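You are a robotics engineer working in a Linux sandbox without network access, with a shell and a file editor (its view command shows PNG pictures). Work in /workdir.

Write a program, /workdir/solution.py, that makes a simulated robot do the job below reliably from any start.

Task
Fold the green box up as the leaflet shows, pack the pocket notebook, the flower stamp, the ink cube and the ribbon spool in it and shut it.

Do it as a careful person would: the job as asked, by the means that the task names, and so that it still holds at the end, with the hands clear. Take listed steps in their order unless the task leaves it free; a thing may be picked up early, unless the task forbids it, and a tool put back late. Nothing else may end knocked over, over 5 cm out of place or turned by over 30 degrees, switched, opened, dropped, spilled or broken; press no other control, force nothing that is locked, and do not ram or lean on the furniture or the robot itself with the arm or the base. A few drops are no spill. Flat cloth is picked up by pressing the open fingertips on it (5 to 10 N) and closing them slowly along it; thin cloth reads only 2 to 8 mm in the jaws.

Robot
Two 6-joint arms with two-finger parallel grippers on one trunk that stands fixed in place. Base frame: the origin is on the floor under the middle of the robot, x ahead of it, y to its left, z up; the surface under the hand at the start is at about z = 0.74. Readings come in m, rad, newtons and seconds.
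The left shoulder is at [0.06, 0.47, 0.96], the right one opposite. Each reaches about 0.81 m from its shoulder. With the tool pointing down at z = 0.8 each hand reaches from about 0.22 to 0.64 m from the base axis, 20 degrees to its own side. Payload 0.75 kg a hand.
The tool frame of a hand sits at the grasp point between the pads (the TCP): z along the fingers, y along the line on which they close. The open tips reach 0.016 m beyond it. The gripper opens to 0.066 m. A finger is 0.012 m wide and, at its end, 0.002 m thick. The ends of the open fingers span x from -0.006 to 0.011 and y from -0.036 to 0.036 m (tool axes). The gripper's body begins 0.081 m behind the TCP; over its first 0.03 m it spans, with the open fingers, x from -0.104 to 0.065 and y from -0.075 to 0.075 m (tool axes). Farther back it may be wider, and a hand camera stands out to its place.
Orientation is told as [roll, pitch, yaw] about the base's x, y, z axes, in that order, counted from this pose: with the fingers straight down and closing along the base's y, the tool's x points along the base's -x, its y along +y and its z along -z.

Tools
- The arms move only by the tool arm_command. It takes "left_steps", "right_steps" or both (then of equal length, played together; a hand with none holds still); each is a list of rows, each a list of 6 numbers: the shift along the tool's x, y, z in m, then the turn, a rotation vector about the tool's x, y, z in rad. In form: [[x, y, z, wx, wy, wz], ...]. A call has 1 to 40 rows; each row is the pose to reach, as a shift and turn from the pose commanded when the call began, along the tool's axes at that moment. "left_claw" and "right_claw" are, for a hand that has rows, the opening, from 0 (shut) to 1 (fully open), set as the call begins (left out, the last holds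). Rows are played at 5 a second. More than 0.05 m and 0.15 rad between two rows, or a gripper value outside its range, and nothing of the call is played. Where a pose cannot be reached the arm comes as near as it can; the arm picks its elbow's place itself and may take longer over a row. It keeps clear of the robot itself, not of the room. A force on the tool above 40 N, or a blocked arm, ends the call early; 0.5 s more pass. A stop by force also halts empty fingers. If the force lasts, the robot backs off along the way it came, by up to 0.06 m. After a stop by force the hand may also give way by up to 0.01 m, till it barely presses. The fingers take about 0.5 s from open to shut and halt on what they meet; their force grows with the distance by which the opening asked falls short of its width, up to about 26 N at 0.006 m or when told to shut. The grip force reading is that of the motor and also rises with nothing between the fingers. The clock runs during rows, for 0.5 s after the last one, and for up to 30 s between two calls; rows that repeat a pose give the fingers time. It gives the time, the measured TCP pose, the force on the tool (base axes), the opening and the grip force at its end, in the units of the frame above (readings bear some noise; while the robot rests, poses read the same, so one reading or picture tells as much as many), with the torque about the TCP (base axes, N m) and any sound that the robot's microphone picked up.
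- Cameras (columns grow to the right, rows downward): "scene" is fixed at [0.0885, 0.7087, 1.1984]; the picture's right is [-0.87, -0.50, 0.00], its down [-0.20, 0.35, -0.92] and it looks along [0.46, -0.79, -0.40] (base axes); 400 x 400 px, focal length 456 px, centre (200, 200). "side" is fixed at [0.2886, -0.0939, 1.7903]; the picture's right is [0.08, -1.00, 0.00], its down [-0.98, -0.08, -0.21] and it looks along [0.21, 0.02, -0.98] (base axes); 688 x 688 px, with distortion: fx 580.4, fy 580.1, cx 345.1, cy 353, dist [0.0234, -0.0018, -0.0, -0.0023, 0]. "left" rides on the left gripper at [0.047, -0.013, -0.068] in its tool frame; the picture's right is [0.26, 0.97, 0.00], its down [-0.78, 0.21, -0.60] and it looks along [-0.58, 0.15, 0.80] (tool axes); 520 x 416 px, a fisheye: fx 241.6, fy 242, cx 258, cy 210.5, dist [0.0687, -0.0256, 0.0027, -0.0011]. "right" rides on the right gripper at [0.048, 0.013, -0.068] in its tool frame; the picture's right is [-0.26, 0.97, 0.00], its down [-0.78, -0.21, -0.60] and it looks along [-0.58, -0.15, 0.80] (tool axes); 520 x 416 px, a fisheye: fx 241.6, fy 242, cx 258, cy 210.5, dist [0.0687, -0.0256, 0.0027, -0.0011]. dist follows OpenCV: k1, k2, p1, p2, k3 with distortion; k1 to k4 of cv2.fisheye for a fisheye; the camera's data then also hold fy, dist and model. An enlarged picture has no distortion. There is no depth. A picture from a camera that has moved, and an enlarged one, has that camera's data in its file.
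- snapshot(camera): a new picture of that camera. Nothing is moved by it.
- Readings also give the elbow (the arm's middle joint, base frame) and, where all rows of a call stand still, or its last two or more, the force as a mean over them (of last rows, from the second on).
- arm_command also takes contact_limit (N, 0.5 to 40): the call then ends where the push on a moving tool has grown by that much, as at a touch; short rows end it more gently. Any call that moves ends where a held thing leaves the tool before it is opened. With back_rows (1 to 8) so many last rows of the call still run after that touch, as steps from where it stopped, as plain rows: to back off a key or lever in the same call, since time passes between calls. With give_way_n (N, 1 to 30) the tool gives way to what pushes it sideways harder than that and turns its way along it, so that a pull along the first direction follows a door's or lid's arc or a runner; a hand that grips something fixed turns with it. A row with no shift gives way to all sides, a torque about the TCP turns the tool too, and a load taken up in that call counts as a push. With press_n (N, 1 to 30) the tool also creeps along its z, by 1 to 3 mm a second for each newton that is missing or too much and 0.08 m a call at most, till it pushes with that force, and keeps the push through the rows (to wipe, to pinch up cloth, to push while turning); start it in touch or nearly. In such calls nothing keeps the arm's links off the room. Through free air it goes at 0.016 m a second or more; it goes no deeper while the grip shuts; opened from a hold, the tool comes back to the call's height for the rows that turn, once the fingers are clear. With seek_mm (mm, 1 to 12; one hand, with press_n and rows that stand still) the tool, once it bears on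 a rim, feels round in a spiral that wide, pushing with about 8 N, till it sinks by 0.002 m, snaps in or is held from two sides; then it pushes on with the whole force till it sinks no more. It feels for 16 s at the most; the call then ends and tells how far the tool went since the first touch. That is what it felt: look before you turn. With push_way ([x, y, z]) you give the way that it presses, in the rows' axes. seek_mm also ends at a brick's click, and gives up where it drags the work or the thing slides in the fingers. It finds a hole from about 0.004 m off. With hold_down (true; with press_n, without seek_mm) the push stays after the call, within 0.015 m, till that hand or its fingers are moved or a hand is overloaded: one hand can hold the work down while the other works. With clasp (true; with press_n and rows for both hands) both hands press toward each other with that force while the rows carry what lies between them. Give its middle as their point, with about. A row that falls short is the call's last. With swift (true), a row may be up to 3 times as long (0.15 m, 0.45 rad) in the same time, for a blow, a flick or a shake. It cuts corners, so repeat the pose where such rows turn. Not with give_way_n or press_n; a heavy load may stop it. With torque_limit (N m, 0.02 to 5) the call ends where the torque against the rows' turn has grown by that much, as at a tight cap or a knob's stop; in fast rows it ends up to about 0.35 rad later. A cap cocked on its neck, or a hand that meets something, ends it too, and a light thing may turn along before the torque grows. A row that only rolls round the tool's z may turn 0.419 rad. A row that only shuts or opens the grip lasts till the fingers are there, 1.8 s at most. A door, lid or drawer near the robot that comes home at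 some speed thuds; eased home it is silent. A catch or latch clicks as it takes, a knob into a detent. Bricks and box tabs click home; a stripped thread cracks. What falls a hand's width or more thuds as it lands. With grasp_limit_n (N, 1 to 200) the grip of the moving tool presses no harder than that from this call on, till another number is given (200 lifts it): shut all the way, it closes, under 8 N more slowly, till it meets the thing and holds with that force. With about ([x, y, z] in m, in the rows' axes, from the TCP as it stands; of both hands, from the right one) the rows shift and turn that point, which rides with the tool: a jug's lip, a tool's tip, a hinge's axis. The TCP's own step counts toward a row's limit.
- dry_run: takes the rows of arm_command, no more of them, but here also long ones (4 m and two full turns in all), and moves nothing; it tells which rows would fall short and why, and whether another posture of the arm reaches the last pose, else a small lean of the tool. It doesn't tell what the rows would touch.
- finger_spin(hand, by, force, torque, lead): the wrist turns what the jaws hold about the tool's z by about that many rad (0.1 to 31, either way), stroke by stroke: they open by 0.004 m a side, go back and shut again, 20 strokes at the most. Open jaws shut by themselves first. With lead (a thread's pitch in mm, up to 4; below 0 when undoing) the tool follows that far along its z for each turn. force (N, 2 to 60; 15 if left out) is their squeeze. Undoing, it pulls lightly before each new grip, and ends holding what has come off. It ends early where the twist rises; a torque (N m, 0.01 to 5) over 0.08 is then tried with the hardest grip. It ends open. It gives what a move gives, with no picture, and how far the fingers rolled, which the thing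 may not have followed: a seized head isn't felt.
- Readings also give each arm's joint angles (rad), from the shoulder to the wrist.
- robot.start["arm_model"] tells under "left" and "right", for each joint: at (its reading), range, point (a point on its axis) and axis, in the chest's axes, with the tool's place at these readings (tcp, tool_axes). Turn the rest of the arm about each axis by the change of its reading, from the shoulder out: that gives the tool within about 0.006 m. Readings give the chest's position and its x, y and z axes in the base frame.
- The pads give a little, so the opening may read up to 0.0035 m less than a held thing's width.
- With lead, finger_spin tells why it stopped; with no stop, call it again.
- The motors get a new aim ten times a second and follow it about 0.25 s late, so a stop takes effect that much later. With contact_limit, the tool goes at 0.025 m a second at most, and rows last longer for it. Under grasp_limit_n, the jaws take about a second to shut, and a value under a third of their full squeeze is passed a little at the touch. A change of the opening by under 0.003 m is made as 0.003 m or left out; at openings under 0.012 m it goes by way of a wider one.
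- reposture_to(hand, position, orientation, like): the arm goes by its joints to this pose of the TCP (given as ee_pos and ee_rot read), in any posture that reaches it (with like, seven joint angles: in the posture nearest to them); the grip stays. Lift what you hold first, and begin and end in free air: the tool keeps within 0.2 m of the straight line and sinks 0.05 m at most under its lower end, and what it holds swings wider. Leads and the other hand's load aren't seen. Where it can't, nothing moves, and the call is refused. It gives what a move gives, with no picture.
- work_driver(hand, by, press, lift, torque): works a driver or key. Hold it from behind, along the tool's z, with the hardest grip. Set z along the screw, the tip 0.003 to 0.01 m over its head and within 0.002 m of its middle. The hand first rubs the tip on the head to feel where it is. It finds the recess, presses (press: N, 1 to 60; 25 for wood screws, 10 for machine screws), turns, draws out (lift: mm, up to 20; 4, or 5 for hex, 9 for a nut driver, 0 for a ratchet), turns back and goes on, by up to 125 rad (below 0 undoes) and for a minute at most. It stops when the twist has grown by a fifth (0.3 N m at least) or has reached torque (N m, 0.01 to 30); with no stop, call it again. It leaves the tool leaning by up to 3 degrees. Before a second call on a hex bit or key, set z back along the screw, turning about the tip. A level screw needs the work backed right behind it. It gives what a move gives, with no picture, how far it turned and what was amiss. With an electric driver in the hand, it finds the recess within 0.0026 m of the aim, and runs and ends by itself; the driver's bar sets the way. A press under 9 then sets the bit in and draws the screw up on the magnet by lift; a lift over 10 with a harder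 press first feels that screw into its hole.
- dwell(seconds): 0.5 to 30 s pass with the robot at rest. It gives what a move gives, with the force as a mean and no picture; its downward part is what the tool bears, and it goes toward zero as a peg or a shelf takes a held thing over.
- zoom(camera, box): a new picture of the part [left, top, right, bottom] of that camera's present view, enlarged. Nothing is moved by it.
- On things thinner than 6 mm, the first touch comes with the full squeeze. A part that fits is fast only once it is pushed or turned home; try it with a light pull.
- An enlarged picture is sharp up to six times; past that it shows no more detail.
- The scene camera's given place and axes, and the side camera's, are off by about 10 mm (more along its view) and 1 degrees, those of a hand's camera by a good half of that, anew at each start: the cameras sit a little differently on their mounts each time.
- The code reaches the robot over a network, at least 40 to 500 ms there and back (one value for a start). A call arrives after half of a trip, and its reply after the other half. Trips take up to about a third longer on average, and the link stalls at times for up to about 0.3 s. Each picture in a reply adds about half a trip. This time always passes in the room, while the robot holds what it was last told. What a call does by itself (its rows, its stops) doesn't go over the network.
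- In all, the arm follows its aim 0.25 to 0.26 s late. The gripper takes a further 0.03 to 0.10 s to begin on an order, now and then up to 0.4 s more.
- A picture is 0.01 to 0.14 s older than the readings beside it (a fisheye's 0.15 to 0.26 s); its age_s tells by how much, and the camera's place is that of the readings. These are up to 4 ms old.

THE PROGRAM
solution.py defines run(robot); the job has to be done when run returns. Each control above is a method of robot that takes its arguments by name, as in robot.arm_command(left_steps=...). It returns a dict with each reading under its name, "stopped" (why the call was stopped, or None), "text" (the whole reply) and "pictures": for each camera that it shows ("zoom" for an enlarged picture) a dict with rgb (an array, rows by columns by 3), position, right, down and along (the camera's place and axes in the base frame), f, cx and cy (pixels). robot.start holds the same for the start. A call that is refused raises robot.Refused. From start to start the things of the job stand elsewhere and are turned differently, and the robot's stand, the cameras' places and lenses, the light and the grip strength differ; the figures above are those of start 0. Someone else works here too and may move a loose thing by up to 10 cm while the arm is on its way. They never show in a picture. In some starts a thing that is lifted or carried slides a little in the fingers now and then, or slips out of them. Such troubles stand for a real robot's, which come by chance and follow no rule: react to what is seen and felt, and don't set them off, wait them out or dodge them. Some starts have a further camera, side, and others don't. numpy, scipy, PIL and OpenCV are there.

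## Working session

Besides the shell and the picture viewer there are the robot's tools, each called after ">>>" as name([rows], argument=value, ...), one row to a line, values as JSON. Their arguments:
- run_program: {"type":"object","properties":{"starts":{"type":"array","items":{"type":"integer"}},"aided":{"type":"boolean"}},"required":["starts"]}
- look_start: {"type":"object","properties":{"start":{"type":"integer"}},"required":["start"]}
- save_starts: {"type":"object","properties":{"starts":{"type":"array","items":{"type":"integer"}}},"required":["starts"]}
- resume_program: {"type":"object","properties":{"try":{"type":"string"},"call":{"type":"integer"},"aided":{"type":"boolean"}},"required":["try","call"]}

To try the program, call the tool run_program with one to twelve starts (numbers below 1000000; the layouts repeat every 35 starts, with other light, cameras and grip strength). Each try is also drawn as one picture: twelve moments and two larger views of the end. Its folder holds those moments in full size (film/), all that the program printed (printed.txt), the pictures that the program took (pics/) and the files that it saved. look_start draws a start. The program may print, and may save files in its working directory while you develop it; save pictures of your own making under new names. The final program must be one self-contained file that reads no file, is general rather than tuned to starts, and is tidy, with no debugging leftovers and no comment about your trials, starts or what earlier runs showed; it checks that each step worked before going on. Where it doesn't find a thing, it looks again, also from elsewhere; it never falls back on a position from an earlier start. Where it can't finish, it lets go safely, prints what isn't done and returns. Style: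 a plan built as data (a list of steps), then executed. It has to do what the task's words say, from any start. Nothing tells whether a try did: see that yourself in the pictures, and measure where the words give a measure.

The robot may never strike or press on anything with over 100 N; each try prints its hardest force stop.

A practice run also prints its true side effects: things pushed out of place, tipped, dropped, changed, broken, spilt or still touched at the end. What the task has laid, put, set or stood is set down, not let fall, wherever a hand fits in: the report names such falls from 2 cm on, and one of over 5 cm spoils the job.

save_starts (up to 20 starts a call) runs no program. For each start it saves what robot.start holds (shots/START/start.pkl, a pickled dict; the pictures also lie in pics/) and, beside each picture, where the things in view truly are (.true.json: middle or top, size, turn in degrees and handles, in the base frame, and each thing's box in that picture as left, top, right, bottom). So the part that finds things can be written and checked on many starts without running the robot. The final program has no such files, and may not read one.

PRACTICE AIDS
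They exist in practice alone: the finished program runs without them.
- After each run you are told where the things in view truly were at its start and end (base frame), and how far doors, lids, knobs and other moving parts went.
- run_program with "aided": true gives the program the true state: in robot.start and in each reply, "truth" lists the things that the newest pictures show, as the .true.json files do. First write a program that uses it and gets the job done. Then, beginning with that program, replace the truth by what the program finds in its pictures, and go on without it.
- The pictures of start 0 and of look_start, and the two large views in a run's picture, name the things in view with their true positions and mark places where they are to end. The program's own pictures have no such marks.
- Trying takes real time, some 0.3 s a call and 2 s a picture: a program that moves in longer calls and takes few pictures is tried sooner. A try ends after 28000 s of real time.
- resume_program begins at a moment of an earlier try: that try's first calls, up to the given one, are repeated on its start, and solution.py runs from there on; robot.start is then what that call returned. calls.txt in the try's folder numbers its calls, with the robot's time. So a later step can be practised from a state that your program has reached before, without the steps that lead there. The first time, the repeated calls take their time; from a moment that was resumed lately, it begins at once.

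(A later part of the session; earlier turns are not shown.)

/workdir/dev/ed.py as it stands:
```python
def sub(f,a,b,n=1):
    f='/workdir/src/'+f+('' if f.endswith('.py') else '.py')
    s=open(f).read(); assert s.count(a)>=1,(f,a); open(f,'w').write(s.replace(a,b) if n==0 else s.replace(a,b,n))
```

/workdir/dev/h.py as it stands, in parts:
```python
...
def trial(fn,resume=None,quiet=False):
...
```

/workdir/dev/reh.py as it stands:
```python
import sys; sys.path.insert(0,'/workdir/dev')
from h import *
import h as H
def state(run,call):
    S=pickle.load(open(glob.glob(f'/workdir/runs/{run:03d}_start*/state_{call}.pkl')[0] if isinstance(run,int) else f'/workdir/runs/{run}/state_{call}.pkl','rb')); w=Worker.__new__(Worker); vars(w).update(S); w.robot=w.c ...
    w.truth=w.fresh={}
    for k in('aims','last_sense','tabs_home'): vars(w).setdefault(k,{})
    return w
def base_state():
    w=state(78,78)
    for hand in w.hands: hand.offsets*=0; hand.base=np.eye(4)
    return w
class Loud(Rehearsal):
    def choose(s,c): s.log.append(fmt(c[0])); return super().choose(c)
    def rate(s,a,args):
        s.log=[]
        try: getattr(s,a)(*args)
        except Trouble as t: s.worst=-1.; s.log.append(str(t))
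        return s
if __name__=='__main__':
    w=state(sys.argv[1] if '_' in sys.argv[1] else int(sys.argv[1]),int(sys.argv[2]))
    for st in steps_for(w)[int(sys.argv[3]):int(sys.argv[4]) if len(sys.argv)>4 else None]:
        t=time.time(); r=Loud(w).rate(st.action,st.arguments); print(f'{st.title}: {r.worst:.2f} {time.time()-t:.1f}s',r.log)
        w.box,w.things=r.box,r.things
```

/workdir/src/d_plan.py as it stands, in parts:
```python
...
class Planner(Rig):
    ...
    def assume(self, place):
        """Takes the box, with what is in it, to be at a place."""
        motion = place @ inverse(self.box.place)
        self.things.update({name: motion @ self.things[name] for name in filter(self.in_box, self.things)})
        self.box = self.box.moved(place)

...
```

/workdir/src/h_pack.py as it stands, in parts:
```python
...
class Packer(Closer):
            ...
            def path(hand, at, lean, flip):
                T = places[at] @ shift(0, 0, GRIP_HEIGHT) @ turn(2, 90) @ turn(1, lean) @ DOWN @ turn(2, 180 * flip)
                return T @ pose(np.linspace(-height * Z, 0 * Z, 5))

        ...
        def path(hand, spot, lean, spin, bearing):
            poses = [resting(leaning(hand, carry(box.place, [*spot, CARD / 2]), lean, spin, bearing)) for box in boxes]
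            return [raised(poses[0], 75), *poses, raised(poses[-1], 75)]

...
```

```bash
cd /workdir && cat src/f_fold.py
```

```text
# ---------------------------------------------------------------- folding

CREASE_MOMENT = 1.28  # N mm for each mm of a yielding crease
KEPT = 0.6            # the share of a fold that the card keeps once it has been held there
DOUBLE_WALL = 11.5    # the most that the jaws read on the rolled front wall
FRONT = [*FRONT_WALLS, "left front ear", "right front ear", "base"]
HOLDING = {"base": [(x, y) for x in (-40, 0, 40) for y in (-55, 0, 55)],
           "lid": [(x, y) for x in (-45, -20, 20, 45) for y in (15, 45, 75)]}


def resting(T):
    """The pose lifted so that the lowest corner of the fingertips is where their middle was."""
    return raised(T, T[2, 3] - carry(T, SHUT_FINGERS)[:, 2].min())


class Folder(Watcher):
    """Folds the panels."""

    def __init__(self, robot):
        super().__init__(robot)
        self.aims, self.last_sense = {}, {}

    def approach(self, hand, T, width):
        self.travel(hand, T, width)
        self.anchor(hand)

    def press(self, hand, T, force):
        self.move(hand, T, step=2, push=-3 * Z)
        self.stay(hand, 3, push=-0.6 * force * Z)
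        self.stay(hand, 3, push=-force * Z)

    def let_up(self, hand, height=75):
        self.ease(hand, hand.at(hand.goal), hold=2)
        self.move(hand, raised(hand.at(hand.goal), height), step=20)

    def holds(self, hand, panel, spots, boxes, other):
        """The ways to press on one of the spots of a lying panel: from above it, down on it."""
        def path(hand, spot, lean, spin, bearing):
            T = resting(leaning(hand, carry(self.box.pressed().panel(panel), [*spot, CARD / 2]), lean, spin, bearing))
            return [raised(T, 75), T]

        return self.choices([hand], path, 0, [panel], lambda spot, lean, spin, bearing: 0.004 * lean, boxes, other=other,
                            spot=spots, lean=(10, 20, 30, 40), spin=range(0, 360, 45), bearing=(-30, 0, 30))

    def hold_down(self, hold, check=True):
        hand = self.choose([hold]).hand
        above, down = hand.at(hold.postures)
        self.approach(hand, above, 0)
        if check:
            self.check_box(hand)
        self.move(hand, raised(down, 5), step=20)
        self.settle(hand, 2, 2)
        self.press(hand, down, 16)

    def with_holder(self, work, panel, spots, boxes):
        """Picks one of the ways to work, and lets the other hand press on a panel clear of it."""
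        pairs = []
        for hand in {self.other(way.hand) for way in work}:
            ways = [way for way in work if way.hand is not hand][:30]
            with suppress(Trouble):
                holds = self.holds(hand, panel, spots, boxes, False)[:400]
                holder = hand.balls(np.array([hold.postures[1] for hold in holds])[:, None], 0)
                for way in ways:
                    if pairs and way.score + holds[0].score <= max(pair[0] for pair in pairs):
                        break
                    gaps = ball_gap(holder, way.hand.balls(way.postures, 14)).min(-1)
                    scores = way.score + np.array([hold.score for hold in holds]) + 2 * np.minimum(gaps / 25 - 1, 0)
                    i = np.argmax(np.where(gaps > 3, scores, -99))
                    if gaps[i] > 3:
                        pairs.append((scores[i], way, holds[i], gaps[i]))
        if not pairs:
            raise Trouble("the two hands do not fit together at the box")
        _, way, hold, gap = max(pairs, key=lambda pair: pair[0])
        self.worst = min(self.worst, gap / 25)
        self.park(self.choose([way]).hand)
        self.hold_down(hold)
        return way

    def pinch(self, hand, grip, length, angle, dip):
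        """Presses one fingertip down behind a crease, closes the other on the panel's edge and rolls it up."""
        def at(roll, width, up=CARD / 2):
            return grip(-7, up + 0.02 * max(roll, 0), roll, width)

        span = length * cos(angle)
        dip = -1 if angle > 4 else dip
        self.move(hand, at(dip, span + 12, 7), width=span + 12)
        self.settle(hand)
        self.press(hand, at(dip, span + 12), 25)
        inward = unit(grip(-1, 0)[:3, 3] - grip(0, 0)[:3, 3])
        self.stay(hand, 4, width=span - 10, grasp_limit_n=10, push=4 * inward - min(25, 54 - hand.force[2]) * Z)
        held = np.clip(hand.width, span - 3, span + 7)
        self.move(hand, *[at(roll, held - 0.05 * roll)
                          for roll in (*np.linspace(dip, 1, 7)[1:], 2, 3.5, 5, 6.5, 8, *range(10, 35, 2))])
        last = 46 if self.gripping(hand, span - 5, OPEN) else 34
        self.move(hand, at(last, held - 2.3), swing=2, push=2 * inward - 20 * Z, hold=8)
        self.ease(hand, at(last, held - 2.3, 4), hold=2)
        self.move(hand, at(last, held - 2.3, 18), at(last - 6, held, 30), width=span + 15, step=8)

    def start_fold(self, name):
        """Brings a flat panel off the table; returns the hand and its way of gripping."""
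        def path(hand, along, lean, flip):
            grip = jaws(self.box.pressed().crease(name), along, lean, flip)
            return [grip(-9, 80, 0, 58), *[grip(-9, 1.5, roll, 58) for roll in (-3, 20, 46)], grip(0, 32), grip(-14, 29, 26)]

        panels = [name, "inner wall"] if name == "wall top" else [name]
        length = LENGTH[name] + sum(LENGTH[n] - 2.8 for n in panels[1:])
        spots = full_height(name, (-30, -15, 0, 15, 30, 40)) if len(panels) == 1 else (-15, 0, 15)
        way = self.choose(self.choices(self.hands, path, 50, [*panels, PANELS[name].parent, "base"],
                                       lambda along, lean, flip: 0.012 * abs(lean) + 0.001 * abs(along), other=False,
                                       along=spots, lean=LEANS, flip=(0, 1)))
        hand = way.hand
        if inset(self.table, carry(self.box.crease(name), [way.options["along"], length, 0])) < 12:
            raise Trouble(f"the {name} hangs over the table's edge")
        self.park(self.other(hand))
        self.approach(hand, way.postures[0], OPEN)
        self.check_box(hand)
        for dip in (-2.4, -3, -1.6, -3.6, None):
            angle = sum(self.box.angle[n] for n in panels)
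            if angle > 15:
                return hand, way.options
            if dip is None:
                raise Trouble(f"the {name} does not come off the table")
            grip = jaws(self.box.pressed().crease(name), **way.options)
            self.pinch(hand, grip, length, max(angle, 0), dip)
            self.move(hand, grip(-9, 70, 0, 58), width=OPEN, swing=7)
            self.box.angle[panels[-1]] = 25
            self.check_fingertip(hand, grip, name, panels[-1])

    def check_fingertip(self, hand, grip, name, folded):
        """Reads a pinched crease. If the card hangs on the fingertip, sets it down and pulls the finger out of it."""
        before = self.box
        with suppress(Trouble):
            self.read_box(self.box_views([hand]), [folded], 30)
            if self.box.crease(name)[2, 3] < before.crease(name)[2, 3] + 25:
                return
        self.box, panel = before, "lid" if "lid" in name else "base"
        self.move(hand, grip(-7, 2, 3, OPEN), step=8)
        hold = min(self.holds(self.other(hand), panel, HOLDING[panel], None, True),
                   key=lambda hold: np.linalg.norm((hold.hand.at(hold.postures[1]) - hand.at())[:3, 3]) / 150 - hold.score)
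        self.hold_down(hold, check=False)
        self.move(hand, grip(-7, 30, 3, OPEN), step=3)
        self.move(hand, grip(-7, 70, 0, OPEN))
        self.let_up(hold.hand)
        raise Trouble("the card clung to a fingertip")

    def stand_up(self, name):
        """Gets a panel's edge off the table, closes the jaws on it, which stands it up, and leans it inward."""
        hand, options = self.start_fold(name)
        grip, length, angle = jaws(self.box.pressed().crease(name), **options), LENGTH[name], self.box.angle[name]
        span, rise = length * cos(angle), length * sin(angle)
        height = min(length - rise + 2, length - 8)

        def at(lean):
            return grip(height * cos(lean), height * sin(lean), lean - 90)

        self.move(hand, grip(-6, 12, -2, span + 18), width=span + 18)
        self.move(hand, grip(-2, 2.5, -2, span + 10), step=5)
        self.settle(hand)
        self.stay(hand, 2, width=span + 10, push=-3 * Z)
        self.stay(hand, 4, width=0, grasp_limit_n=15)
        self.move(hand, *[grip((length - rise / sin(t) / 2) * cos(t), length * sin(t) - rise + 2)
                          for t in np.linspace(angle, 90, 12)], hold=2)
        self.move(hand, *map(at, np.linspace(90, 114, 4)), width=0, grasp_limit_n=200, push=-3 * Z, hold=25)
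        self.ease(hand, *map(at, np.linspace(114, 88, 4)))
        self.move(hand, grip(-3, height, 0, 30), width=30, hold=2)
        self.box.angle[name] = 65
        self.move(hand, grip(-3, 85, 0, 30), step=20)

    def overfold(self, name, goal):
        """Which way and how far to push a panel for it to rest at goal, allowing for what the last push gave."""
        short, sense = goal - self.box.angle[name], self.last_sense.pop(name, 0)
        if sense and abs(short) < 16:
            self.aims[name, sense] = min(self.aims[name, sense] + short * (1.4 if sense > 0 else 1), 168)
        sense = 1 if short > 0 else -1
        return sense, self.aims.setdefault((name, sense), goal / KEPT + 1 if sense > 0 else goal + 2)

    def sweep(self, name, goal, at, out, back, width, cost, **options):
        """Pushes a panel along the poses at(hand, angle, face) and holds it there, so that it comes to rest at goal."""
        crease, start = self.box.pressed().crease(name), self.box.angle[name]
        sense, over = self.overfold(name, goal)
        holder = "lid" if "lid" in name else "base"

        def path(hand, **mix):
            first = at(hand, start - 16 * sense, -sense, **mix)
            return [raised(first, 60), first, *[at(hand, angle, -sense, **mix) for angle in np.linspace(start, over, 4)[1:]]]

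        ways = self.choices(self.hands, path, width(over), [name, PANELS[name].parent], cost, other=False, **options)
        way = self.with_holder(ways, holder, HOLDING[holder], [self.box, self.box.folded({name: over})])
        hand = way.hand

        def poses(angles):
            return [at(hand, angle, -sense, **way.options) for angle in angles]

        self.approach(hand, way.postures[0], width(start - 16 * sense))
        self.move(hand, *poses([start - 16 * sense]), step=15)
        self.settle(hand, 2, 2)
        load = CREASE_MOMENT * BREADTH[name] / out * (sense > 0)
        angles = np.linspace(start, over, int(abs(over - start) / 6) + 2)
        for stretch in filter(len, [angles[angles < 0], *np.array_split(angles[angles >= 0], 4), *[[over]] * 6]):
            ahead = sense * (crease @ turn(0, stretch[-1]))[:3, 2]
            self.move(hand, *poses(stretch), width=width(stretch[0]), swing=7, push=load * ahead, hold=len(stretch) == 1)
            lag = self.miss(hand) @ ahead
            if lag > 14:
                raise Trouble(f"the {name} is stuck")
            if stretch[-1] == over and lag < 0.8:
                break
            load = np.clip(load + 0.6 * lag / hand.give(ahead), -3, 18)
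        self.wait(10)
        self.ease(hand, *poses(np.linspace(over, goal - sense * back, 10)), swing=7)
        self.box.angle[name], self.last_sense[name] = goal, sense
        self.let_up(hand, 60)
        self.let_up(self.other(hand))

    def lay_over(self, name, goal):
        """Over-folds a standing panel with the shut fingertips, or pushes it back if it leans in too far.

        Till the panel leans inward, the fingers ride along with its edge, on which they would not slide.
        """
        crease, out = self.box.pressed().crease(name), LENGTH[name] - 10

        def at(hand, angle, face, along, lean, twist):
            axes = leaning(hand, crease[:3, 3], lean, 0)
            axes = axes @ turn(2, heading(inverse(axes) @ crease) - 90 + twist)
            panel, steep = [crease @ turn(0, a) for a in (angle, max(angle, 105) if face < 0 else angle)]
            return pose(LENGTH[name] * (panel - steep)[:3, 1]) @ touching(steep, name, along, out, axes, face)

        self.sweep(name, goal, at, out, -28 if goal > self.box.angle[name] else 10, lambda angle: 0,
                   lambda along, lean, twist: 0.006 * lean + 0.002 * abs(along) + 0.006 * abs(wrap(twist, 180)),
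                   along=full_height(name, (-40, -20, 0, 20, 40)), lean=(0, 10, 20, 30), twist=range(0, 360, 30))
        self.box.angle.update({ear: min(self.box.angle[ear], -42) for ear in CARRIED[name][1:] if self.box.angle[ear] < 20})

    def turn_ear(self, name, goal):
        """Turns an ear in between the jaws, pushing low on it and down so that its side keeps its angle."""
        crease, out = self.box.crease(name), LENGTH[name] - 8

        def width(angle):
            return 36 if angle < 0 else 10

        def at(hand, angle, face, lean, flip):
            push = (crease @ turn(0, np.clip(angle, 0, 135)))[:3, 2]
            late = np.clip((angle - 70) / 70, 0, 1)
            down = unit(leaning(hand, crease[:3, 3], lean, 0)[:3, 2] + 0.2 * late * push)
            x = unit(np.cross(push, down))
            axes = np.stack([x, np.cross(down, x), down], 1)
            place = carry(crease @ turn(0, angle), [-(3 + 4 * late) * np.sign(crease[2, 0]), out, face * CARD / 2])
            return pose(place - face * axes[:, 1] * width(angle) / 2, axes) @ turn(2, 180 * flip)

        self.sweep(name, goal, at, out, 4, width, lambda lean, flip: 0.02 * lean, lean=(0, 5, 10, 15, 20), flip=(0, 1))

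    def lift_front(self):
        self.let_up(self.start_fold("wall top")[0], 20)

    def front_point(self, name, out, wall, top=0, inner=0):
        """A point on the outer face of a front panel, out from and above the front crease."""
        box = self.box.folded({"front wall": wall, "wall top": top, "inner wall": inner})
        return carry(inverse(box.crease("front wall")) @ box.panel(name), [0, out, -CARD / 2])[1:]

    def front_way(self, keys, spots, lean=LEANS, flip=(0, 1)):
        def path(hand, **mix):
            return [T for stretch in keys(**mix) for T, _ in (stretch[0], stretch[-1])]

        ways = self.choices(self.hands, path, 40, FRONT, lambda lean, flip: 0.008 * abs(lean), other=False, lean=lean, flip=flip)
        way = self.with_holder(ways, "base", [(x, y) for x in spots for y in (45, 62)], [self.box])
        return way.hand, keys(**way.options)

    def outer_finger(self, lean, flip, along=0):
        grip = jaws(self.box.crease("front wall"), along, lean, flip)
        return lambda point, roll, width: (grip(*(point - width * np.array([cos(roll), sin(roll)])), roll, width), width)

    def raise_front(self):
        """Lifts the front wall with the outer finger and bends its upper part in over the ears."""
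        top, inner = self.box.angle["wall top"] + 9, self.box.angle["inner wall"] + 18

        def keys(lean, flip):
            at = self.outer_finger(lean, flip)
            under = [at(np.array(point), -45, 50) for point in ((112, 70), (112, 6), (112, 3), (92, 3))]
            rise = [at(self.front_point("inner wall", 36, wall, top, inner), -45, 50) for wall in np.linspace(0, 90, 12)]
            over = [at(self.front_point("inner wall", 34, wall, 18, bend), -45 + 0.3 * (bend - inner), 50)
                    for wall, bend in zip((89, 84, 79, 76, 75, 75, 75, 75), np.linspace(inner, 104, 8))]
            return under, rise[:4], rise[4:8], rise[8:], over[:4], over[4:]

        hand, (under, *stretches) = self.front_way(keys, (-30, 0, 30))
        under = [T for T, _ in under]
        self.approach(hand, under[0], 50)
        self.move(hand, under[1], step=15)
        self.settle(hand)
        self.move(hand, *under[2:], step=5)
        for stretch in stretches:
            self.move(hand, *[T for T, _ in stretch])
            self.correct(hand)
        self.settle(hand)
        self.wait(10)
        self.ease(hand, *[T for T, _ in stretches[-1][::-1]], raised(stretches[-2][0][0], 15))
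        self.move(hand, hand.at(hand.goal) @ shift(0, 0, -45), step=15)
        self.box.angle.update({"front wall": 50, "wall top": 7, "inner wall": 60})
        self.let_up(self.other(hand))

    def roll_front(self):
        """Backs the front wall near one end with one finger, rolls the inner wall down with the other and locks it."""
        wall, end = self.box.angle["front wall"], -self.box.side()

        def keys(lean, flip):
            at = self.outer_finger(lean, flip, 45 * end)
            first = self.front_point("front wall", 38, wall - 10)
            come = [at(first + back, -45, OPEN) for back in (45, 0)]
            rise = [at(self.front_point("front wall", 38 - 4 * share, wall + share * (90 - wall)), -45 - 17 * share, OPEN)
                    for share in np.linspace(0, 1, 6)]
            down = [at(self.front_point("front wall", 30, 90), -56, width) for width in (66, 60, 54)]
            for way, top, height in ((160, 8, 30), (180, 12, 30), (200, 16, 29), (215, 18, 27), (230, 18, 24),
                                     (245, 25, 21), (255, 50, 19)):
                back = self.front_point("front wall", height, 90)
                span = back - self.front_point("inner wall", 33, 90, top, way - 90 - top)
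                down.append(at(back, np.degrees(np.arctan2(span[1], span[0])), np.hypot(*span)))
            return come, rise, down + [at(self.front_point("front wall", 19, 90), 0, 9)]

        hand, (come, rise, down) = self.front_way(keys, [-36 * end], lean=[15 * end], flip=[int(end > 0)])
        inward = -self.box.crease("front wall")[:3, 1]
        self.approach(hand, come[0][0], OPEN)
        self.move(hand, come[1][0])
        self.settle(hand)
        self.move(hand, *[T for T, _ in rise], push=7 * inward, hold=2)
        self.box.angle["front wall"], self.clicks = 90, 0
        for (T, _), (_, width) in zip(down[1:], down):
            self.move(hand, T, width=width, step=4, swing=3, hold=1, grasp_limit_n=200,
                      push=(2 + 5 * np.clip(width / 20 - 1, 0, 1)) * inward - 6 * (width < 46) * Z)
        self.stay(hand, 7, width=0, push=-12 * Z)
        self.seat_inner_wall(hand, down[-1][0])
        self.box.angle.update({**DOUBLED, "left front ear": 90, "right front ear": 90})
        self.let_up(self.other(hand))
        self.lock_front(hand, end)

    def seat_inner_wall(self, hand, clamped):
        """Where the tabs catch on the floor, rolls the shut jaws outward, so that the inner one draws them up."""
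        axis = self.box.crease("front wall")[:3, 0]
        for roll in (-6, -12, -18, -24, 0):
            if roll and self.gripping(hand, 5, DOUBLE_WALL):
                continue
            rolled = pose(clamped[:3, 3], Rotation.from_rotvec(np.radians(roll) * axis).as_matrix() @ clamped[:3, :3])
            self.move(hand, rolled, push=(5 if roll else -12) * Z, hold=3)
        self.wait(4)
        if not self.gripping(hand, 5, DOUBLE_WALL + 1):
            raise Trouble("the inner wall does not come down")

    def lock_front(self, clamp, end):
        """Presses on the clamped wall's top till the tabs click home, with a finger's flank well behind its thin tip."""
        self.stay(clamp, 6, width=0, grasp_limit_n=7, push=-4 * Z)
        hand, crease = self.other(clamp), self.box.crease("front wall")
        crease = crease @ shift(0, (inverse(crease) @ clamp.at())[1, 3], 0)

        def path(hand, body, lean, swing, flip):
            flank = crease @ shift(end * (110 * sin(swing) - body), -7.5, 49) @ turn(2, -end * swing) @ turn(0, lean)
            T = flank @ shift(0, 10.7, -20) @ turn(0, 180) @ turn(2, 180 * flip)
            return [raised(T, 60), T]

        way = self.choose(self.choices([hand], path, 0, FRONT,
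                                       lambda body, lean, swing, flip: 0.02 * (65 - lean) + 0.01 * abs(swing - 5), room=12,
                                       body=(45, 53), lean=(60, 65), swing=(0, 5, 10), flip=(0, 1)))
        above, down = path(hand, **way.options)
        self.approach(hand, above, 0)
        self.move(hand, raised(down, 12))
        if self.miss(hand)[2] > -9:
            self.settle(hand)
            self.move(hand, down, step=2, push=-3 * Z)
            for force in (10, 16, 20, 23, 26, 28, 30, 32, 34):
                self.stay(hand, 4, push=-force * Z)
                if np.linalg.norm(hand.force) > (31 if self.clicks >= 2 else 35):
                    break
            self.wait(10)
        self.let_up(hand, 50)
        self.ease(clamp, clamp.at(clamp.goal), width=24, hold=3)
        self.let_up(clamp)
```

```bash
cd /workdir && cat src/g_lid.py
```

```text
# ---------------------------------------------------------------- the lid

Hold = namedtuple("Hold", "hand wall above down")


class Closer(Folder):
    """Raises and shuts the lid."""

    def lid_hands(self):
        """The hand on the side of the lid and the other one."""
        return self.hands[::self.box.side()]

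    def lid_ways(self, hand, boxes, name, outs, first=None):
        """The ways to push the lid through the states of the boxes, with the fingertips so far out on a panel."""
        def path(hand, along, lean, swing, spin):
            axes = self.box.place @ turn(2, swing) @ turn(0, -lean) @ DOWN @ turn(2, spin)
            return ([pose(carry(self.box.place, [along, *first]), axes[:3, :3])] if first else []) + [
                touching(box.panel(name), name, along, out, axes) for box, out in zip(boxes, outs)]

        return self.choices([hand], path, 0, ["lid", "lid flap"],
                            lambda along, lean, swing, spin: 0.005 * abs(swing) + 0.004 * abs(along),
                            stages=boxes[:1] * bool(first) + boxes, other=False, room=15,
                            along=(-25, 0, 25), lean=(40, 48), swing=range(-45, 46, 15), spin=range(0, 360, 45))

    def clear_of(self, ways, width, work):
        """Chooses the best of the ways that keeps clear of the other hand's way of working."""
        others = work.hand.balls(work.postures, 0)
        gaps = [ball_gap(way.hand.balls(way.postures[:, None], width), others).min() for way in ways]
        ways = [way._replace(score=min(way.score, gap / 20)) for way, gap in zip(ways, gaps) if gap > 3]
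        if not ways:
            raise Trouble("no hand can hold the box")
        return self.choose(sorted(ways, key=lambda way: -way.score))

    def front_hold(self, hand, box, work):
        """The best way for a hand to clamp the front wall."""
        def path(hand, along, lean, flip):
            T = jaws(self.box.crease("front wall"), along, lean, flip)(-3, 28)
            return [T @ shift(0, 0, -55), T]

        ways = self.choices([hand], path, 24, FRONT, lambda along, lean, flip: 0.005 * abs(lean) + 0.008 * abs(along), [box],
                            other=False, room=15, along=range(-40, 41, 10), lean=(-30, -15, 0, 15, 30), flip=(0, 1))
        return Hold(hand, "front wall", *hand.at(self.clear_of(ways, 24, work).postures))

    def from_front(self, lean, swing, spin):
        """The axes of a hand that points at the box from before its front wall."""
        return self.box.place @ turn(2, swing) @ turn(0, lean) @ DOWN @ turn(2, spin)

    def pin_front(self, hand, boxes, work):
        """Holds the box down with a finger's flank on the top of its front wall; harder where the wings may rub."""
        top = self.box.folded({"front wall": 90, "wall top": 90}).panel("wall top")

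        def path(hand, **options):
            T = touching(top, "wall top", 0, 24, self.from_front(**options))
            return [raised(T, 25) @ shift(0, 0, -45), raised(T, 9), T]

        ways = self.choices([hand], path, 0, FRONT, lambda lean, swing, spin: 0.005 * abs(swing) + 0.01 * (55 - lean), boxes,
                            other=False, room=15, lean=(45, 55), swing=(-40, -20, 0, 20, 40), spin=range(0, 360, 45))
        away, above, down = hand.at(self.clear_of(ways, 0, work).postures)
        self.park(work.hand)
        self.approach(hand, away, 0)
        self.check_box(hand)
        self.move(hand, above)
        self.settle(hand, 2, 2)
        self.press(hand, down, 10 if self.box.angle["lid"] < 35 else 20)
        return above, away

    def take_hold(self, hold):
        """Clamps a wall; the front wall only lightly, since a hard grip eases its tabs out."""
        self.park(self.other(hold.hand))
        self.approach(hold.hand, hold.above, 24)
        self.check_box(hold.hand)
        self.move(hold.hand, hold.down)
        self.settle(hold.hand)
        self.stay(hold.hand, 6, width=0, grasp_limit_n=11 if hold.wall in FRONT else 200)
        if not self.gripping(hold.hand, 0.8, 13):
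            raise Trouble("the jaws missed the wall")

    def drop_hold(self, hold):
        self.ease(hold.hand, hold.down, width=24, hold=2, grasp_limit_n=200)
        self.move(hold.hand, hold.above)

    def raise_back(self, angle):
        """Lifts the box by its front wall to get under the lid, then pushes the back wall up to the angle."""
        hand, holder = self.lid_hands()
        folds = [(12, 3), (20, 6), (30, 10), *[(wall, 14) for wall in np.linspace(45, angle, 4)]]
        boxes = [self.box.folded({"back wall": wall, "lid": lid}) for wall, lid in folds]
        last = "lid" if self.box.angle["lid flap"] > 45 else "lid flap"
        way = self.choose(self.lid_ways(hand, boxes, last, [LENGTH[last] - 23] * len(boxes),
                                        (CREASE[last][1, 3] + LENGTH[last] - 16, 18)))
        hold = self.front_hold(holder, boxes[-1], way)
        under, *sweep = hand.at(way.postures)
        behind = pose(50 * self.box.place[:3, 1])
        self.take_hold(hold)
        self.move(holder, raised(hold.down, 75))
        self.approach(hand, raised(behind @ under, 90), 0)
        self.move(hand, behind @ under, under)
        self.move_both({holder: [hold.down], hand: [sweep[0]]}, {holder: -5 * Z}, step=6)
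        self.move(hand, *sweep[1:])
        self.wait(10)
        self.move(hand, *sweep[-2:2:-1], behind @ sweep[3])
        self.box.angle.update({"back wall": angle / 2 - 2, "lid": 2})
        self.drop_hold(hold)

    def lay_back(self):
        """Presses the raised lid back on the table, where its wings and flap can be folded."""
        hand, holder = self.lid_hands()
        boxes = [self.box.folded({name: share * self.box.angle[name] for name in LID}) for share in np.linspace(1, 0, 6)]

        def path(hand, along, lean, spin):
            axes = leaning(hand, carry(self.box.place, [along, 200, 0]), lean, spin)
            poses = [touching(box.panel("lid"), "lid", along, 70, axes, 1) for box in boxes]
            return [raised(poses[0], 50), *poses]

        way = self.choose(self.choices([hand], path, 0, LID, lambda along, lean, spin: 0.01 * abs(lean) + 0.003 * abs(along),
                                       stages=boxes[:1] + boxes, other=False, room=15,
                                       along=(-25, 0, 25), lean=(-10, 0, 10, 20), spin=range(0, 360, 45)))
        above, *down = hand.at(way.postures)
        way_out = self.pin_front(holder, boxes[:1], way)
        self.approach(hand, above, 0)
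        self.move(hand, *down, step=8)
        self.press(hand, down[-1], 8)
        self.wait(10)
        self.box.angle.update(boxes[-1].angle)
        self.let_up(hand)
        self.ease(holder, *way_out, step=8)

    def lid_at(self, hand, angle):
        """The pose straight below the hand in which it holds the lid at an angle."""
        T = hand.at(hand.goal)
        panel = self.box.folded({"back wall": 90, "lid": angle}).panel("lid")
        fingers = carry(inverse(panel) @ T, SHUT_FINGERS)
        return raised(T, (-CARD / 2 - fingers[fingers[:, 1] < LENGTH["lid"], 2].max()) / panel[2, 2])

    def lower_lid(self, hand, angle, force):
        """Takes the lid down in short stretches and makes sure that it follows."""
        start = self.box.angle["lid"]
        hand.trim = np.zeros(6)
        for self.box.angle["lid"] in np.linspace(start, angle, int(abs(angle - start) / 6) + 2)[1:]:
            self.move(hand, self.lid_at(hand, self.box.angle["lid"]), step=4, push=-force * Z)
            if self.miss(hand)[2] < -13:
                raise Trouble("the lid catches on a wall")
        self.keep_still(hand)

    def tuck_flap(self, hand, holder):
        """Pushes the flap in past the front wall while the lid comes down on it; farther in if it lands on the wall."""
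        lid = self.box.angle["lid"]
        flap = inverse(self.box.place) @ self.box.folded({"lid flap": 90}).panel("lid flap")
        height = max(carry(flap, [0, LENGTH["lid flap"], 0])[2] + 13, 72)

        def path(hand, **options):
            return [pose(carry(self.box.place, [0, y, height + up]), self.from_front(**options)[:3, :3])
                    for y, up in ((-125, 22), (-98, 0), (-66, 0), (-64, -11))]

        way = self.choose(self.choices([holder], path, 0, [*FRONT, "lid", "lid flap"],
                                       lambda lean, swing, spin: 0.005 * abs(swing), room=15, lean=(50, 60),
                                       swing=(-40, -20, 0, 20, 40), spin=range(0, 360, 45)))
        away, before, pushed, low = holder.at(way.postures)
        inward = self.box.place[:3, 1]
        self.approach(holder, away, 0)
        self.move(holder, before)
        self.settle(holder)
        for farther in (0, 5, 10):
            self.move_both({hand: [self.lid_at(hand, lid)], holder: [pose(farther * inward) @ pushed]},
                           {hand: np.zeros(3), holder: 5 * inward}, step=3)
            self.settle(holder)
            self.move_both({hand: [self.lid_at(hand, 80)], holder: [pose(farther * inward) @ low]}, {hand: -2 * Z},
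                           step=2, hold=2)
            if self.miss(hand)[2] > -3.5:
                break
        else:
            raise Trouble("the flap does not go in")
        self.ease(holder, before, away)

    def shut_lid(self):
        """Swings the lid over while the other hand holds the box, tucks the flap in and presses the lid home."""
        self.look(LID)
        hand, holder = self.lid_hands()
        wall, lid = self.box.angle["back wall"], self.box.angle["lid"]
        folds = zip((max(wall - 11, 13), wall, (wall + 90) / 2, 90, 90, 90),
                    lid + max(48 - lid, 3) * np.array([0, 0, 0.1, 0.2, 0.6, 1]))
        boxes = [self.box.folded(dict(zip(LID, fold))) for fold in folds]
        way = self.choose(self.lid_ways(hand, boxes, "lid", (135, 133, 124, 115, 115, 115)))
        sweep = hand.at(way.postures)
        way_out = self.pin_front(holder, boxes[-1:], way)
        self.approach(hand, sweep[0], 0)
        self.move(hand, *sweep[1:])
        self.keep_still(hand)
        self.box.angle.update(boxes[-1].angle)
        self.ease(holder, *way_out, step=8)
        self.park(holder)
        self.lower_lid(hand, 70, 1.5)
        held = dict(self.box.angle)
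        self.look([], [holder])
        self.box.angle = held
        self.tuck_flap(hand, holder)
        self.box.angle.update({"lid": 80, "lid flap": 100})
        self.park(holder)
        self.lower_lid(hand, 90, 6)
        self.press(hand, self.lid_at(hand, 90), 16)
        self.wait(10)
        self.box.angle.update({"lid": 90, "lid flap": 90})
        self.let_up(hand, 100)
        self.wait(10)
```

```bash
cd /workdir && python - <<'E'
import sys; sys.path.insert(0,'dev')
from ed import sub
import inspect
print(inspect.getsource(sub))
E
cat src/h_pack.py
```

```text
def sub(f,a,b,n=1):
    f='/workdir/src/'+f+('' if f.endswith('.py') else '.py')
    s=open(f).read(); assert s.count(a)>=1,(f,a); open(f,'w').write(s.replace(a,b) if n==0 else s.replace(a,b,n))



# ---------------------------------------------------------------- moving things and the box

GRIP_HEIGHT = 6.0
CREEP = 0.2  # the share of their way by which fingertips slide on card that they drag
WALLS = ["front wall", "left side", "right side"]


def between(A, B, share, yaw):
    """Level poses on the straight way from A to B, turning by yaw."""
    share = np.asarray(share, float)
    return pose(A[:3, 3] + share[..., None] * (B - A)[:3, 3], about(2, np.radians(heading(A) + share * yaw)))


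def hull_balls(name, places):
    """Small spheres on the faces of a thing in each of the places."""
    half = THINGS[name].size / 2 - 4
    points = grid(*[np.linspace(-half[i], half[i], int(half[i] / 8) + 2) for i in (0, 1)], 4).reshape(-1, 3)
    if THINGS[name].corners > 4:
        points[:, :2] *= np.minimum(1, half[0] / (np.hypot(*points[:, :2].T) + 1e-9))[:, None]
    return points @ np.swapaxes(places[..., :3, :3], -1, -2) + places[..., None, :3, 3], np.full(len(points), 4.0)


class Packer(Closer):
    """Slides the box, and carries the things."""

    def gap_round(self, name, places, but=(), boxes=None):
        """The free room round a thing in each of the places."""
        balls = hull_balls(name, places)
        return np.min([block_gap(block, *balls) for block in self.obstacles(boxes) if block.name not in (name, *but)], 0)

    def swaying(self):
        """The box with its open lid as low and as high as that may stand."""
        return [self.box.folded({"back wall": sway * self.box.angle["back wall"]}) for sway in (0.8, 1.2)]

    def grips(self, name, goals, release):
        """The ways to take a thing by its sides and to put it at one of the goals, opening by release there."""
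        kind, ways = THINGS[name], []
        sides = [self.things[name] @ turn(2, side) for side in range(0, 360, kind.period)]

        def descents(hand, places, height, more):
            def path(hand, at, lean, flip):
                T = places[at] @ shift(0, 0, GRIP_HEIGHT) @ turn(2, 90) @ turn(1, lean) @ DOWN @ turn(2, 180 * flip)
                return T @ pose(np.linspace(-height * Z, 0 * Z, 5))

            return self.choices([hand], path, min(kind.size[0] + more, OPEN), [name, "base"],
                                lambda at, lean, flip: 0.012 * abs(lean), self.swaying(), other=False, room=8,
                                at=range(len(places)), lean=(*LEANS, -35, 35, -45, 45), flip=(0, 1))

        for hand in self.hands:
            with suppress(Trouble):
                for put, take in itertools.product(descents(hand, goals, 70, release), descents(hand, sides, 95, 22)):
                    if (take.options["lean"], take.options["flip"]) == (put.options["lean"], put.options["flip"]):
                        cost = 0.01 * put.options["at"] + 0.04 * np.abs(take.postures[-1] - put.postures[-1]).max()
                        ways.append(Choice(min(take.score, put.score) - cost, hand,
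                                           dict(side=kind.period * take.options["at"], goal=put.options["at"]), take.postures))
        if not ways:
            raise Trouble(f"no grip takes the {name} where it belongs")
        return sorted(ways, key=lambda way: -way.score)

    def see_thing(self, hand, name):
        """Looks at a thing from the hand; returns how far it lies from where it was expected."""
        known = self.things[name]
        area = [(known[i, 3] - 170, known[i, 3] + 170) for i in (0, 1)]
        if self.note_things([self.view(hand.name)], [name], area, 1.0):
            posture = hand.goal
            self.seek([name])
            self.park(self.other(hand))
            self.approach(hand, posture, hand.width)
        yaw = wrap(heading(self.things[name]) - heading(known), THINGS[name].period) * (THINGS[name].corners <= 4)
        self.things[name] = pose(self.things[name][:3, 3], known[:3, :3]) @ turn(2, yaw)
        return np.linalg.norm((self.things[name] - known)[:2, 3]) + abs(yaw)

    def carry_way(self, hand, name, grip, start, goal):
        """Level poses for a held thing from start to goal, as low over the table as they can be."""
        heights, boxes, found = np.array([14, 36, 62, 90, 125, 160, 195, 230]), self.swaying(), []
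        corners = [[carry(self.box.place, [side * x, y, 0]) for y in ys]
                   for side in (-1, 1) for x in (120, 165) for ys in ((0,), (120,), (300, 60))]
        for vias, extra in itertools.product([[]] + corners, (0, 360, -360)):
            stops = np.array([start[:3, 3], *vias, goal[:3, 3]])
            gone = np.r_[0, np.linalg.norm(np.diff(stops, axis=0), axis=1).cumsum()]
            yaw = wrap(heading(goal) - heading(start)) + extra
            share = np.linspace(0, 1, int(max(gone[-1] / 20, abs(yaw) / 8)) + 3)
            level = between(start, goal, np.clip(share / 0.8, 0, 1), yaw)
            level[:, :2, 3] = np.stack([np.interp(share * gone[-1], gone, stops[:, i]) for i in (0, 1)], 1)
            if hand.margin(np.r_[[hand.goal], hand.solve(level @ grip)]) <= 0:
                continue
            poses = pose(heights[:, None] * Z)[:, None] @ level
            q = hand.solve(poses @ grip)
            room = np.minimum(self.gap_round(name, poses, (), boxes) + 4, self.clearance(hand, q, hand.width, None, boxes))
            room[hand.margin(q[..., None, :]) <= 0] = 0
            room[:2, inset(INSIDE, carry(inverse(self.box.place), level[:, :3, 3])) > 0] = 0
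            room[:2, [0, -1]] = np.maximum(room[:2, [0, -1]], room[2, [0, -1]])
            for least, cost in ((15, 1), (8, 3), (1, 9)):
                lifts = sliding_window_view(np.pad((room > least).argmax(0), 2, mode="edge"), 5).max(1)
                if (room[lifts, np.arange(len(level))] > least).all():
                    falls = heights[lifts] + 400 * (inset(self.table, level[:, :3, 3]) < 15)
                    found.append((cost * np.maximum(falls, 25).sum(), list(poses[lifts, np.arange(len(level))])))
        if not found:
            raise Trouble(f"no free way for the {name}")
        return min(found, key=lambda way: way[0])[1]

    def follow_box(self, hand, goal):
        """Takes a hand that is over the box, and its goal, along if the box has been moved."""
        before = self.box.place
        try:
            self.check_box(hand)
        except Trouble:
            self.read_box(self.box_views([hand]), [])
            self.move(hand, self.box.place @ inverse(before) @ hand.at(hand.goal))
            self.settle(hand)
        return self.box.place @ inverse(before) @ goal

    def set_down(self, hand, T, release):
        """Lowers the load till it rests, lets it go and draws the fingers back."""
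        self.move(hand, T, step=3, push=-2 * Z, hold=2)
        hand.load = None
        self.ease(hand, T, width=min(hand.width + release + 1.5, OPEN), hold=3, grasp_limit_n=200)
        self.move(hand, T @ shift(0, 0, -70), step=8)

    def put(self, name, goals, release):
        """Takes a thing to one of the goals."""
        size = THINGS[name].size
        for _ in range(4):
            way = self.choose(self.grips(name, goals, release))
            hand, known = way.hand, self.things[name]
            self.park(self.other(hand))
            self.approach(hand, way.postures[0], OPEN)
            if self.see_thing(hand, name) < 12:
                break
        else:
            raise Trouble(f"the {name} keeps moving")
        start, goal = self.things[name] @ turn(2, way.options["side"]), goals[way.options["goal"]]
        grip = inverse(known @ turn(2, way.options["side"])) @ hand.at(way.postures[-1])
        self.move(hand, start @ grip @ shift(0, 0, -size[2] - 4), width=min(size[0] + 22, OPEN), step=15)
        self.settle(hand)
        self.move(hand, start @ grip, step=4, hold=1)
        if hand.at()[2, 3] - (start @ grip)[2, 3] > size[2] - GRIP_HEIGHT - 5:
            raise Trouble(f"a finger came down on the {name}")
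        self.settle(hand, 2, 2)
        self.stay(hand, 6, width=0, grasp_limit_n=22)
        if not self.gripping(hand, size[0] - 6, size[0] + 4):
            raise Trouble(f"the jaws missed the {name}")
        hand.load = name
        del self.things[name]
        poses = self.carry_way(hand, name, grip, start, goal)
        self.move(hand, *[T @ grip for T in poses], step=20, swing=8)
        if not self.gripping(hand, size[0] - 6, size[0] + 6):
            raise Trouble(f"the {name} slipped out")
        self.settle(hand)
        if inset(INSIDE, carry(inverse(self.box.place), goal[:3, 3])) > 0:
            goal = self.follow_box(hand, goal)
        self.move(hand, raised(goal @ grip, 8), step=8)
        if self.miss(hand)[2] < -8:
            raise Trouble(f"the {name} does not come down")
        self.settle(hand, 2)
        self.set_down(hand, goal @ grip, release)
        self.things[name] = goal
        self.see_thing(hand, name)

    def slots(self, name):
        """The places in the box that will do for a thing: its slot, the mirror image, and both a little farther out."""
        slot = THINGS[name].slot
        return [self.box.place @ shift(x - slot[0, 3], 0, 0) @ slot
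                for x in dict.fromkeys(slot[0, 3] * np.array([1, -1, 1.07, -1.07]))]

    def off_slot(self, name):
        corners = corners_at(name, self.things[name])[:, None]
        return min(np.linalg.norm((corners - corners_at(name, slot))[..., :2], axis=-1).min(1).max() for slot in self.slots(name))

    def pack(self, name):
        gaps = np.array([self.gap_round(name, slot, ["base"]) for slot in self.slots(name)])
        if gaps.max() < 0:
            raise Trouble(f"the {name}'s place in the box is taken")
        self.put(name, list(itertools.compress(self.slots(name), gaps >= min(gaps.max(), 6))), 7)

    def put_aside(self, name):
        """Takes a thing out of the way, to a free place far out at its side of the table."""
        side, radius = np.sign(self.things[name][1, 3]), np.linalg.norm(footprint(name), axis=1).max()
        spots = grid(np.arange(240, 600, 20), side * np.arange(320, 600, 20), TABLE).reshape(-1, 3)
        gaps = np.minimum(*[self.gap_round(name, pose(spots) @ turn(2, yaw)) for yaw in (0, 90)])
        costs = np.linalg.norm((spots[:, :2] - (390, 500 * side)) * (0.5, 1), axis=1) - 2 * np.minimum(gaps, 50)
        free = np.flatnonzero((inset(self.table, spots) > radius + 15) & (gaps > 25))
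        if not len(free):
            raise Trouble(f"there is no room to put the {name} aside")
        self.put(name, [pose(spots[i]) @ turn(2, yaw) for i in sorted(free, key=costs.item)[:3] for yaw in (0, 90)], 16)

    def drag(self, boxes):
        """Presses a hand on each end of the lying box and takes it through the places of the boxes."""
        first, last = boxes[0].place, boxes[-1].place
        boxes = [*boxes, self.box.moved(between(first, last, 1 + CREEP, wrap(heading(last) - heading(first))))]

        def path(hand, spot, lean, spin, bearing):
            poses = [resting(leaning(hand, carry(box.place, [*spot, CARD / 2]), lean, spin, bearing)) for box in boxes]
            return [raised(poses[0], 75), *poses, raised(poses[-1], 75)]

        def on_table(ys):
            return [spot for spot in itertools.product((0, -35, 35), ys)
                    if inset(self.table, np.array([carry(box.place, [*spot, 0]) for box in boxes])).min() > 30]

        creep = 1.5 * CREEP * (inverse(first) @ last)[1, 3]
        front = (-160 - min(creep, 0), -100, -50, 0) if self.box.angle["inner wall"] < 3 else (0, 50)
        back = (305 - 45 * (self.box.angle["lid flap"] > 3) - max(creep, 0), 205, 160)
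        ways = [self.choices([hand], path, 0, [*FRONT, "lid", "lid flap"],
                             lambda spot, lean, spin, bearing: 0.006 * lean + 0.002 * np.hypot(spot[0], spot[1] - ys[0]),
                             stages=[boxes[0], *boxes, boxes[-1]], other=False,
                             spot=on_table(ys), lean=(10, 25, 40), spin=range(0, 360, 45), bearing=(0, -50, 50))[:12]
                for hand, ys in zip(self.lid_hands(), (back, front))]
        pair = max(itertools.product(*ways), key=lambda pair: sum(way.score for way in pair) + min(
            ball_gap(*[way.hand.balls(way.postures, 0) for way in pair]).min() / 15, 3))
        paths = {way.hand: path(self.choose([way]).hand, **way.options) for way in pair}
        self.park()
        for hand, poses in paths.items():
            self.approach(hand, poses[0], 0)
        self.check_box(hand)
        for hand, poses in paths.items():
            self.move(hand, raised(poses[1], 5), step=20)
            self.press(hand, poses[1], 9)
        self.move_both({hand: poses[2:-1] for hand, poses in paths.items()},
                       {hand: 8 * unit((poses[-2] - poses[1])[:3, 3]) - 9 * Z for hand, poses in paths.items()}, hold=2)
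        self.box.place = last
        for hand in paths:
            self.let_up(hand)

    def tow_ways(self, boxes):
        """The ways to clamp a standing wall and to take the box through the places of the boxes."""
        def path(hand, wall, along, lean, flip):
            poses = [jaws(box.crease(wall), along, lean, flip)(-3 * (wall in FRONT), 30) for box in boxes]
            return [poses[0] @ shift(0, 0, -55), *poses, poses[-1] @ shift(0, 0, -55)]

        with suppress(Trouble):
            return self.choices(self.hands, path, 18, FRONT + WALLS,
                                lambda wall, along, lean, flip: 0.008 * abs(lean) + 0.001 * abs(along) + 0.2 * (wall in FRONT),
                                stages=[boxes[0], *boxes, boxes[-1]], other=False, room=12,
                                wall=[name for name in WALLS if 84 < self.box.angle[name] < 102],
                                along=(-30, 0, 30), lean=(-30, -15, 0, 15, 30), flip=(0, 1))

    def tow(self, way, goal):
        above, down, *along, away = way.hand.at(way.postures)
        self.take_hold(Hold(way.hand, way.options["wall"], above, down))
        self.move(way.hand, *[raised(T, 1.5) for T in along], step=8, swing=2, hold=2)
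        self.settle(way.hand, 1, 3)
        self.box.place = goal
        self.drop_hold(Hold(way.hand, way.options["wall"], away, along[-1]))

    def slide(self, goal):
        """Moves the box, with what is in it, along the table."""
        start, packed = self.box.place, list(filter(self.in_box, self.things))
        boxes = [self.box.moved(place) for place in between(start, goal, np.linspace(0, 1, 7), wrap(heading(goal) - heading(start)))]
        gaps = [self.leaflet_gap(box) for box in boxes]
        if min(gaps) < min(gaps[0] - 2, 5):
            raise Trouble("the box would touch the leaflet")
        self.brush_past(boxes, set(self.things) - set(packed))
        inside = {name: self.things.pop(name) for name in packed}
        try:
            ways, lying = self.tow_ways(boxes), self.box.angle["back wall"] < 12
            if ways and (ways[0].score > 0.3 or not lying):
                self.tow(self.choose(ways), goal)
            elif lying:
                self.drag(boxes)
            else:
                raise Trouble("no hand can tow the box")
        finally:
            self.things.update({name: self.box.place @ inverse(start) @ place for name, place in inside.items()})

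    def leaflet_gap(self, box):
        return block_gap(self.leaflet, np.concatenate([carry(box.panel(name), OUTLINE[name]) for name in PANELS]), 0)

    def brush_past(self, boxes, names):
        for name in names:
            balls = hull_balls(name, self.things[name])
            if min(block_gap(block, *balls) for box in boxes for block in box.blocks()) < 14:
                self.in_the_way(name)

    def in_the_way(self, name):
        raise Trouble(f"the {name} is in the way")
```

```bash
cd /workdir && python - <<'E'
import sys; sys.path.insert(0,'dev')
from ed import sub
sub('d_plan',"self.worst, self.ignored = 1.0, set()","self.worst, self.ignored, self.brink = 1.0, set(), 12")
sub('f_fold',"length, 0])) < 12:","length, 0])) < self.brink:")
sub('i_run',"""                    trial.assume(place)
""","""                    trial.assume(place)
                    trial.brink += 5
""")
E
cat dev/simall.py; timeout 570 python dev/simall.py 0 3 2>&1 | tail -30
```

```text
"""offline planning of the whole job on every layout"""
import sys; sys.path.insert(0,'/workdir/dev')
from reh import *
import v as V
class Sim(Worker):
    play=Rehearsal.play; call=anchor=look=read_box=box_views=check_box=see_thing=Rehearsal.skip
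    gripping=staticmethod(Rehearsal.gripping)
    def seek(s,n): pass
    def slide(s,g): s.ev.append('>'+pl(g)); super().slide(g)
    def put_aside(s,n): s.ev.append('a:'+short(n)); super().put_aside(n)
def make(s):
    f=f'/tmp/lay{s}.pkl'
    if not os.path.exists(f):
        st,ts=V.shot(s); B=V.true_place(ts); views=[]
        for c,p in st['pictures'].items():
            w=table_colour(p); v=View(p,camera_pose(p),np.array([1.13,1.04,.83]) if w is None else w); g=v.place
            if place_on_blank(v,Box(B),110,12)[1]<60: v.place=g
            views.append(v)
        lf=find_leaflet(views); tb=find_table(views)
        R=sorted(glob.glob(f'/workdir/runs/1*_start{s}/state_*.pkl'),key=os.path.getmtime)
        for r in R[::-1]:
            S=pickle.load(open(r,'rb'))
            if S.get('table') is not None: lf,tb=S['leaflet'],S['table']; break
        pickle.dump((B,tuple(lf),tb,{n:shift(*np.array(ts[n]['centre'][:2])*1e3,TABLE)@turn(2,ts[n]['yaw']) for n in THINGS if n in ts}),open(f,'wb'))
    B,lf,tb,things=pickle.load(open(f,'rb'))
    w=base_state(); w.__class__=Sim; w.box=Box(B); w.leaflet=Block(*lf); w.table=tb; w.things=things; w.ignored=set(); w.brushed=set(); w.clicks=0; w.aims={}; w.last_sense={}
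    for h in w.hands: h.goal=h.read=w.rest(h)
    return w
if __name__=='__main__':
  for s in map(int,sys.argv[1:]):
    t=time.time(); w=make(s); o=[]
    for k,st in enumerate(steps_for(w)):
        if not k or st.action=='pack' and st.arguments[0] not in w.things: continue
        w.ev=[]
        try:
            if st.watch is not None: w.make_room(st)
            w.worst=1; getattr(w,st.action)(*st.arguments)
            if st.action in('lift_front',): w.box.angle.update({'inner wall':20})
        except Trouble as e: o.append(f'#{k} {w.ev} FAIL {e}'); break
        if w.ev or w.worst<FAIR: o.append(f'#{k} '+' '.join(w.ev)+(f' W{w.worst:.2f}' if w.worst<FAIR else ''))
    print(s,f'{time.time()-t:.0f}s L{pl(w.leaflet.frame)}',len(w.things),' | '.join(o),flush=True)
Traceback (most recent call last):
  File "/workdir/dev/simall.py", line 36, in <module>
    if st.watch is not None: w.make_room(st)
                             ~~~~~~~~~~~^^^^
  File "i_run.py", line 139, in make_room
  File "i_run.py", line 76, in rate
    pickle.dump((small,s.box.place,s.box.angle,list(names),a,truth_box(s.fresh,s.box)),open(f'look_{s.n}.pkl','wb'))
        ^^^^^^^^^^^^^^^^^^^^^^^^^^^^^^^^^
  File "f_fold.py", line 150, in stand_up
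  File "f_fold.py", line 114, in start_fold
    left=b.carry_out(P[k:]); print('GAVE UP '+left[0].title if left else 'ALL DONE'); return
                                                                                        ^^^^
AttributeError: 'Rehearsal' object has no attribute 'brink'
```

```bash
cd /workdir && python - <<'E'
import sys; sys.path.insert(0,'dev')
from ed import sub
sub('d_plan',"self.worst, self.ignored, self.brink = 1.0, set(), 12","self.worst, self.ignored = 1.0, set()")
sub('f_fold','''    """Folds the panels."""
''','''    """Folds the panels."""

    brink = 12  # how far inside the table's edge a pinched panel has to end
''')
E
nproc; for g in "0 13 15" "16 17 18" "20 21 23" "25 26 27"; do (timeout 560 python dev/simall.py $g > /tmp/sim_${g// /_}.txt 2>&1 &) ; done; sleep 240; cat /tmp/sim_0_13_15.txt /tmp/sim_16_17_18.txt /tmp/sim_20_21_23.txt /tmp/sim_25_26_27.txt
```

```text
2
16 130s L(668,-72,0.0) 4 #1 a:pn >(410,-80,0.0) | #22 >(410,-50,0.0) | #24 >(410,-20,0.0)
20 126s L(638,-150,0.0) 4 #1 a:pn >(410,-80,0.0) | #22 >(410,-50,0.0) | #24 >(410,-20,0.0)
21 111s L(668,-96,12.0) 4 #1 >(410,-80,0.0) | #11 a:ic | #22 >(410,-50,0.0) | #24 >(410,-20,0.0)
25 123s L(728,126,-9.0) 4 #1 >(410,-80,0.0) | #22 >(410,-50,0.0) | #24 >(410,-20,0.0)
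26 112s L(662,72,-3.0) 4 #1 a:ic a:rs >(410,-80,0.0) | #22 >(410,-50,0.0) | #24 >(410,-20,0.0)
```

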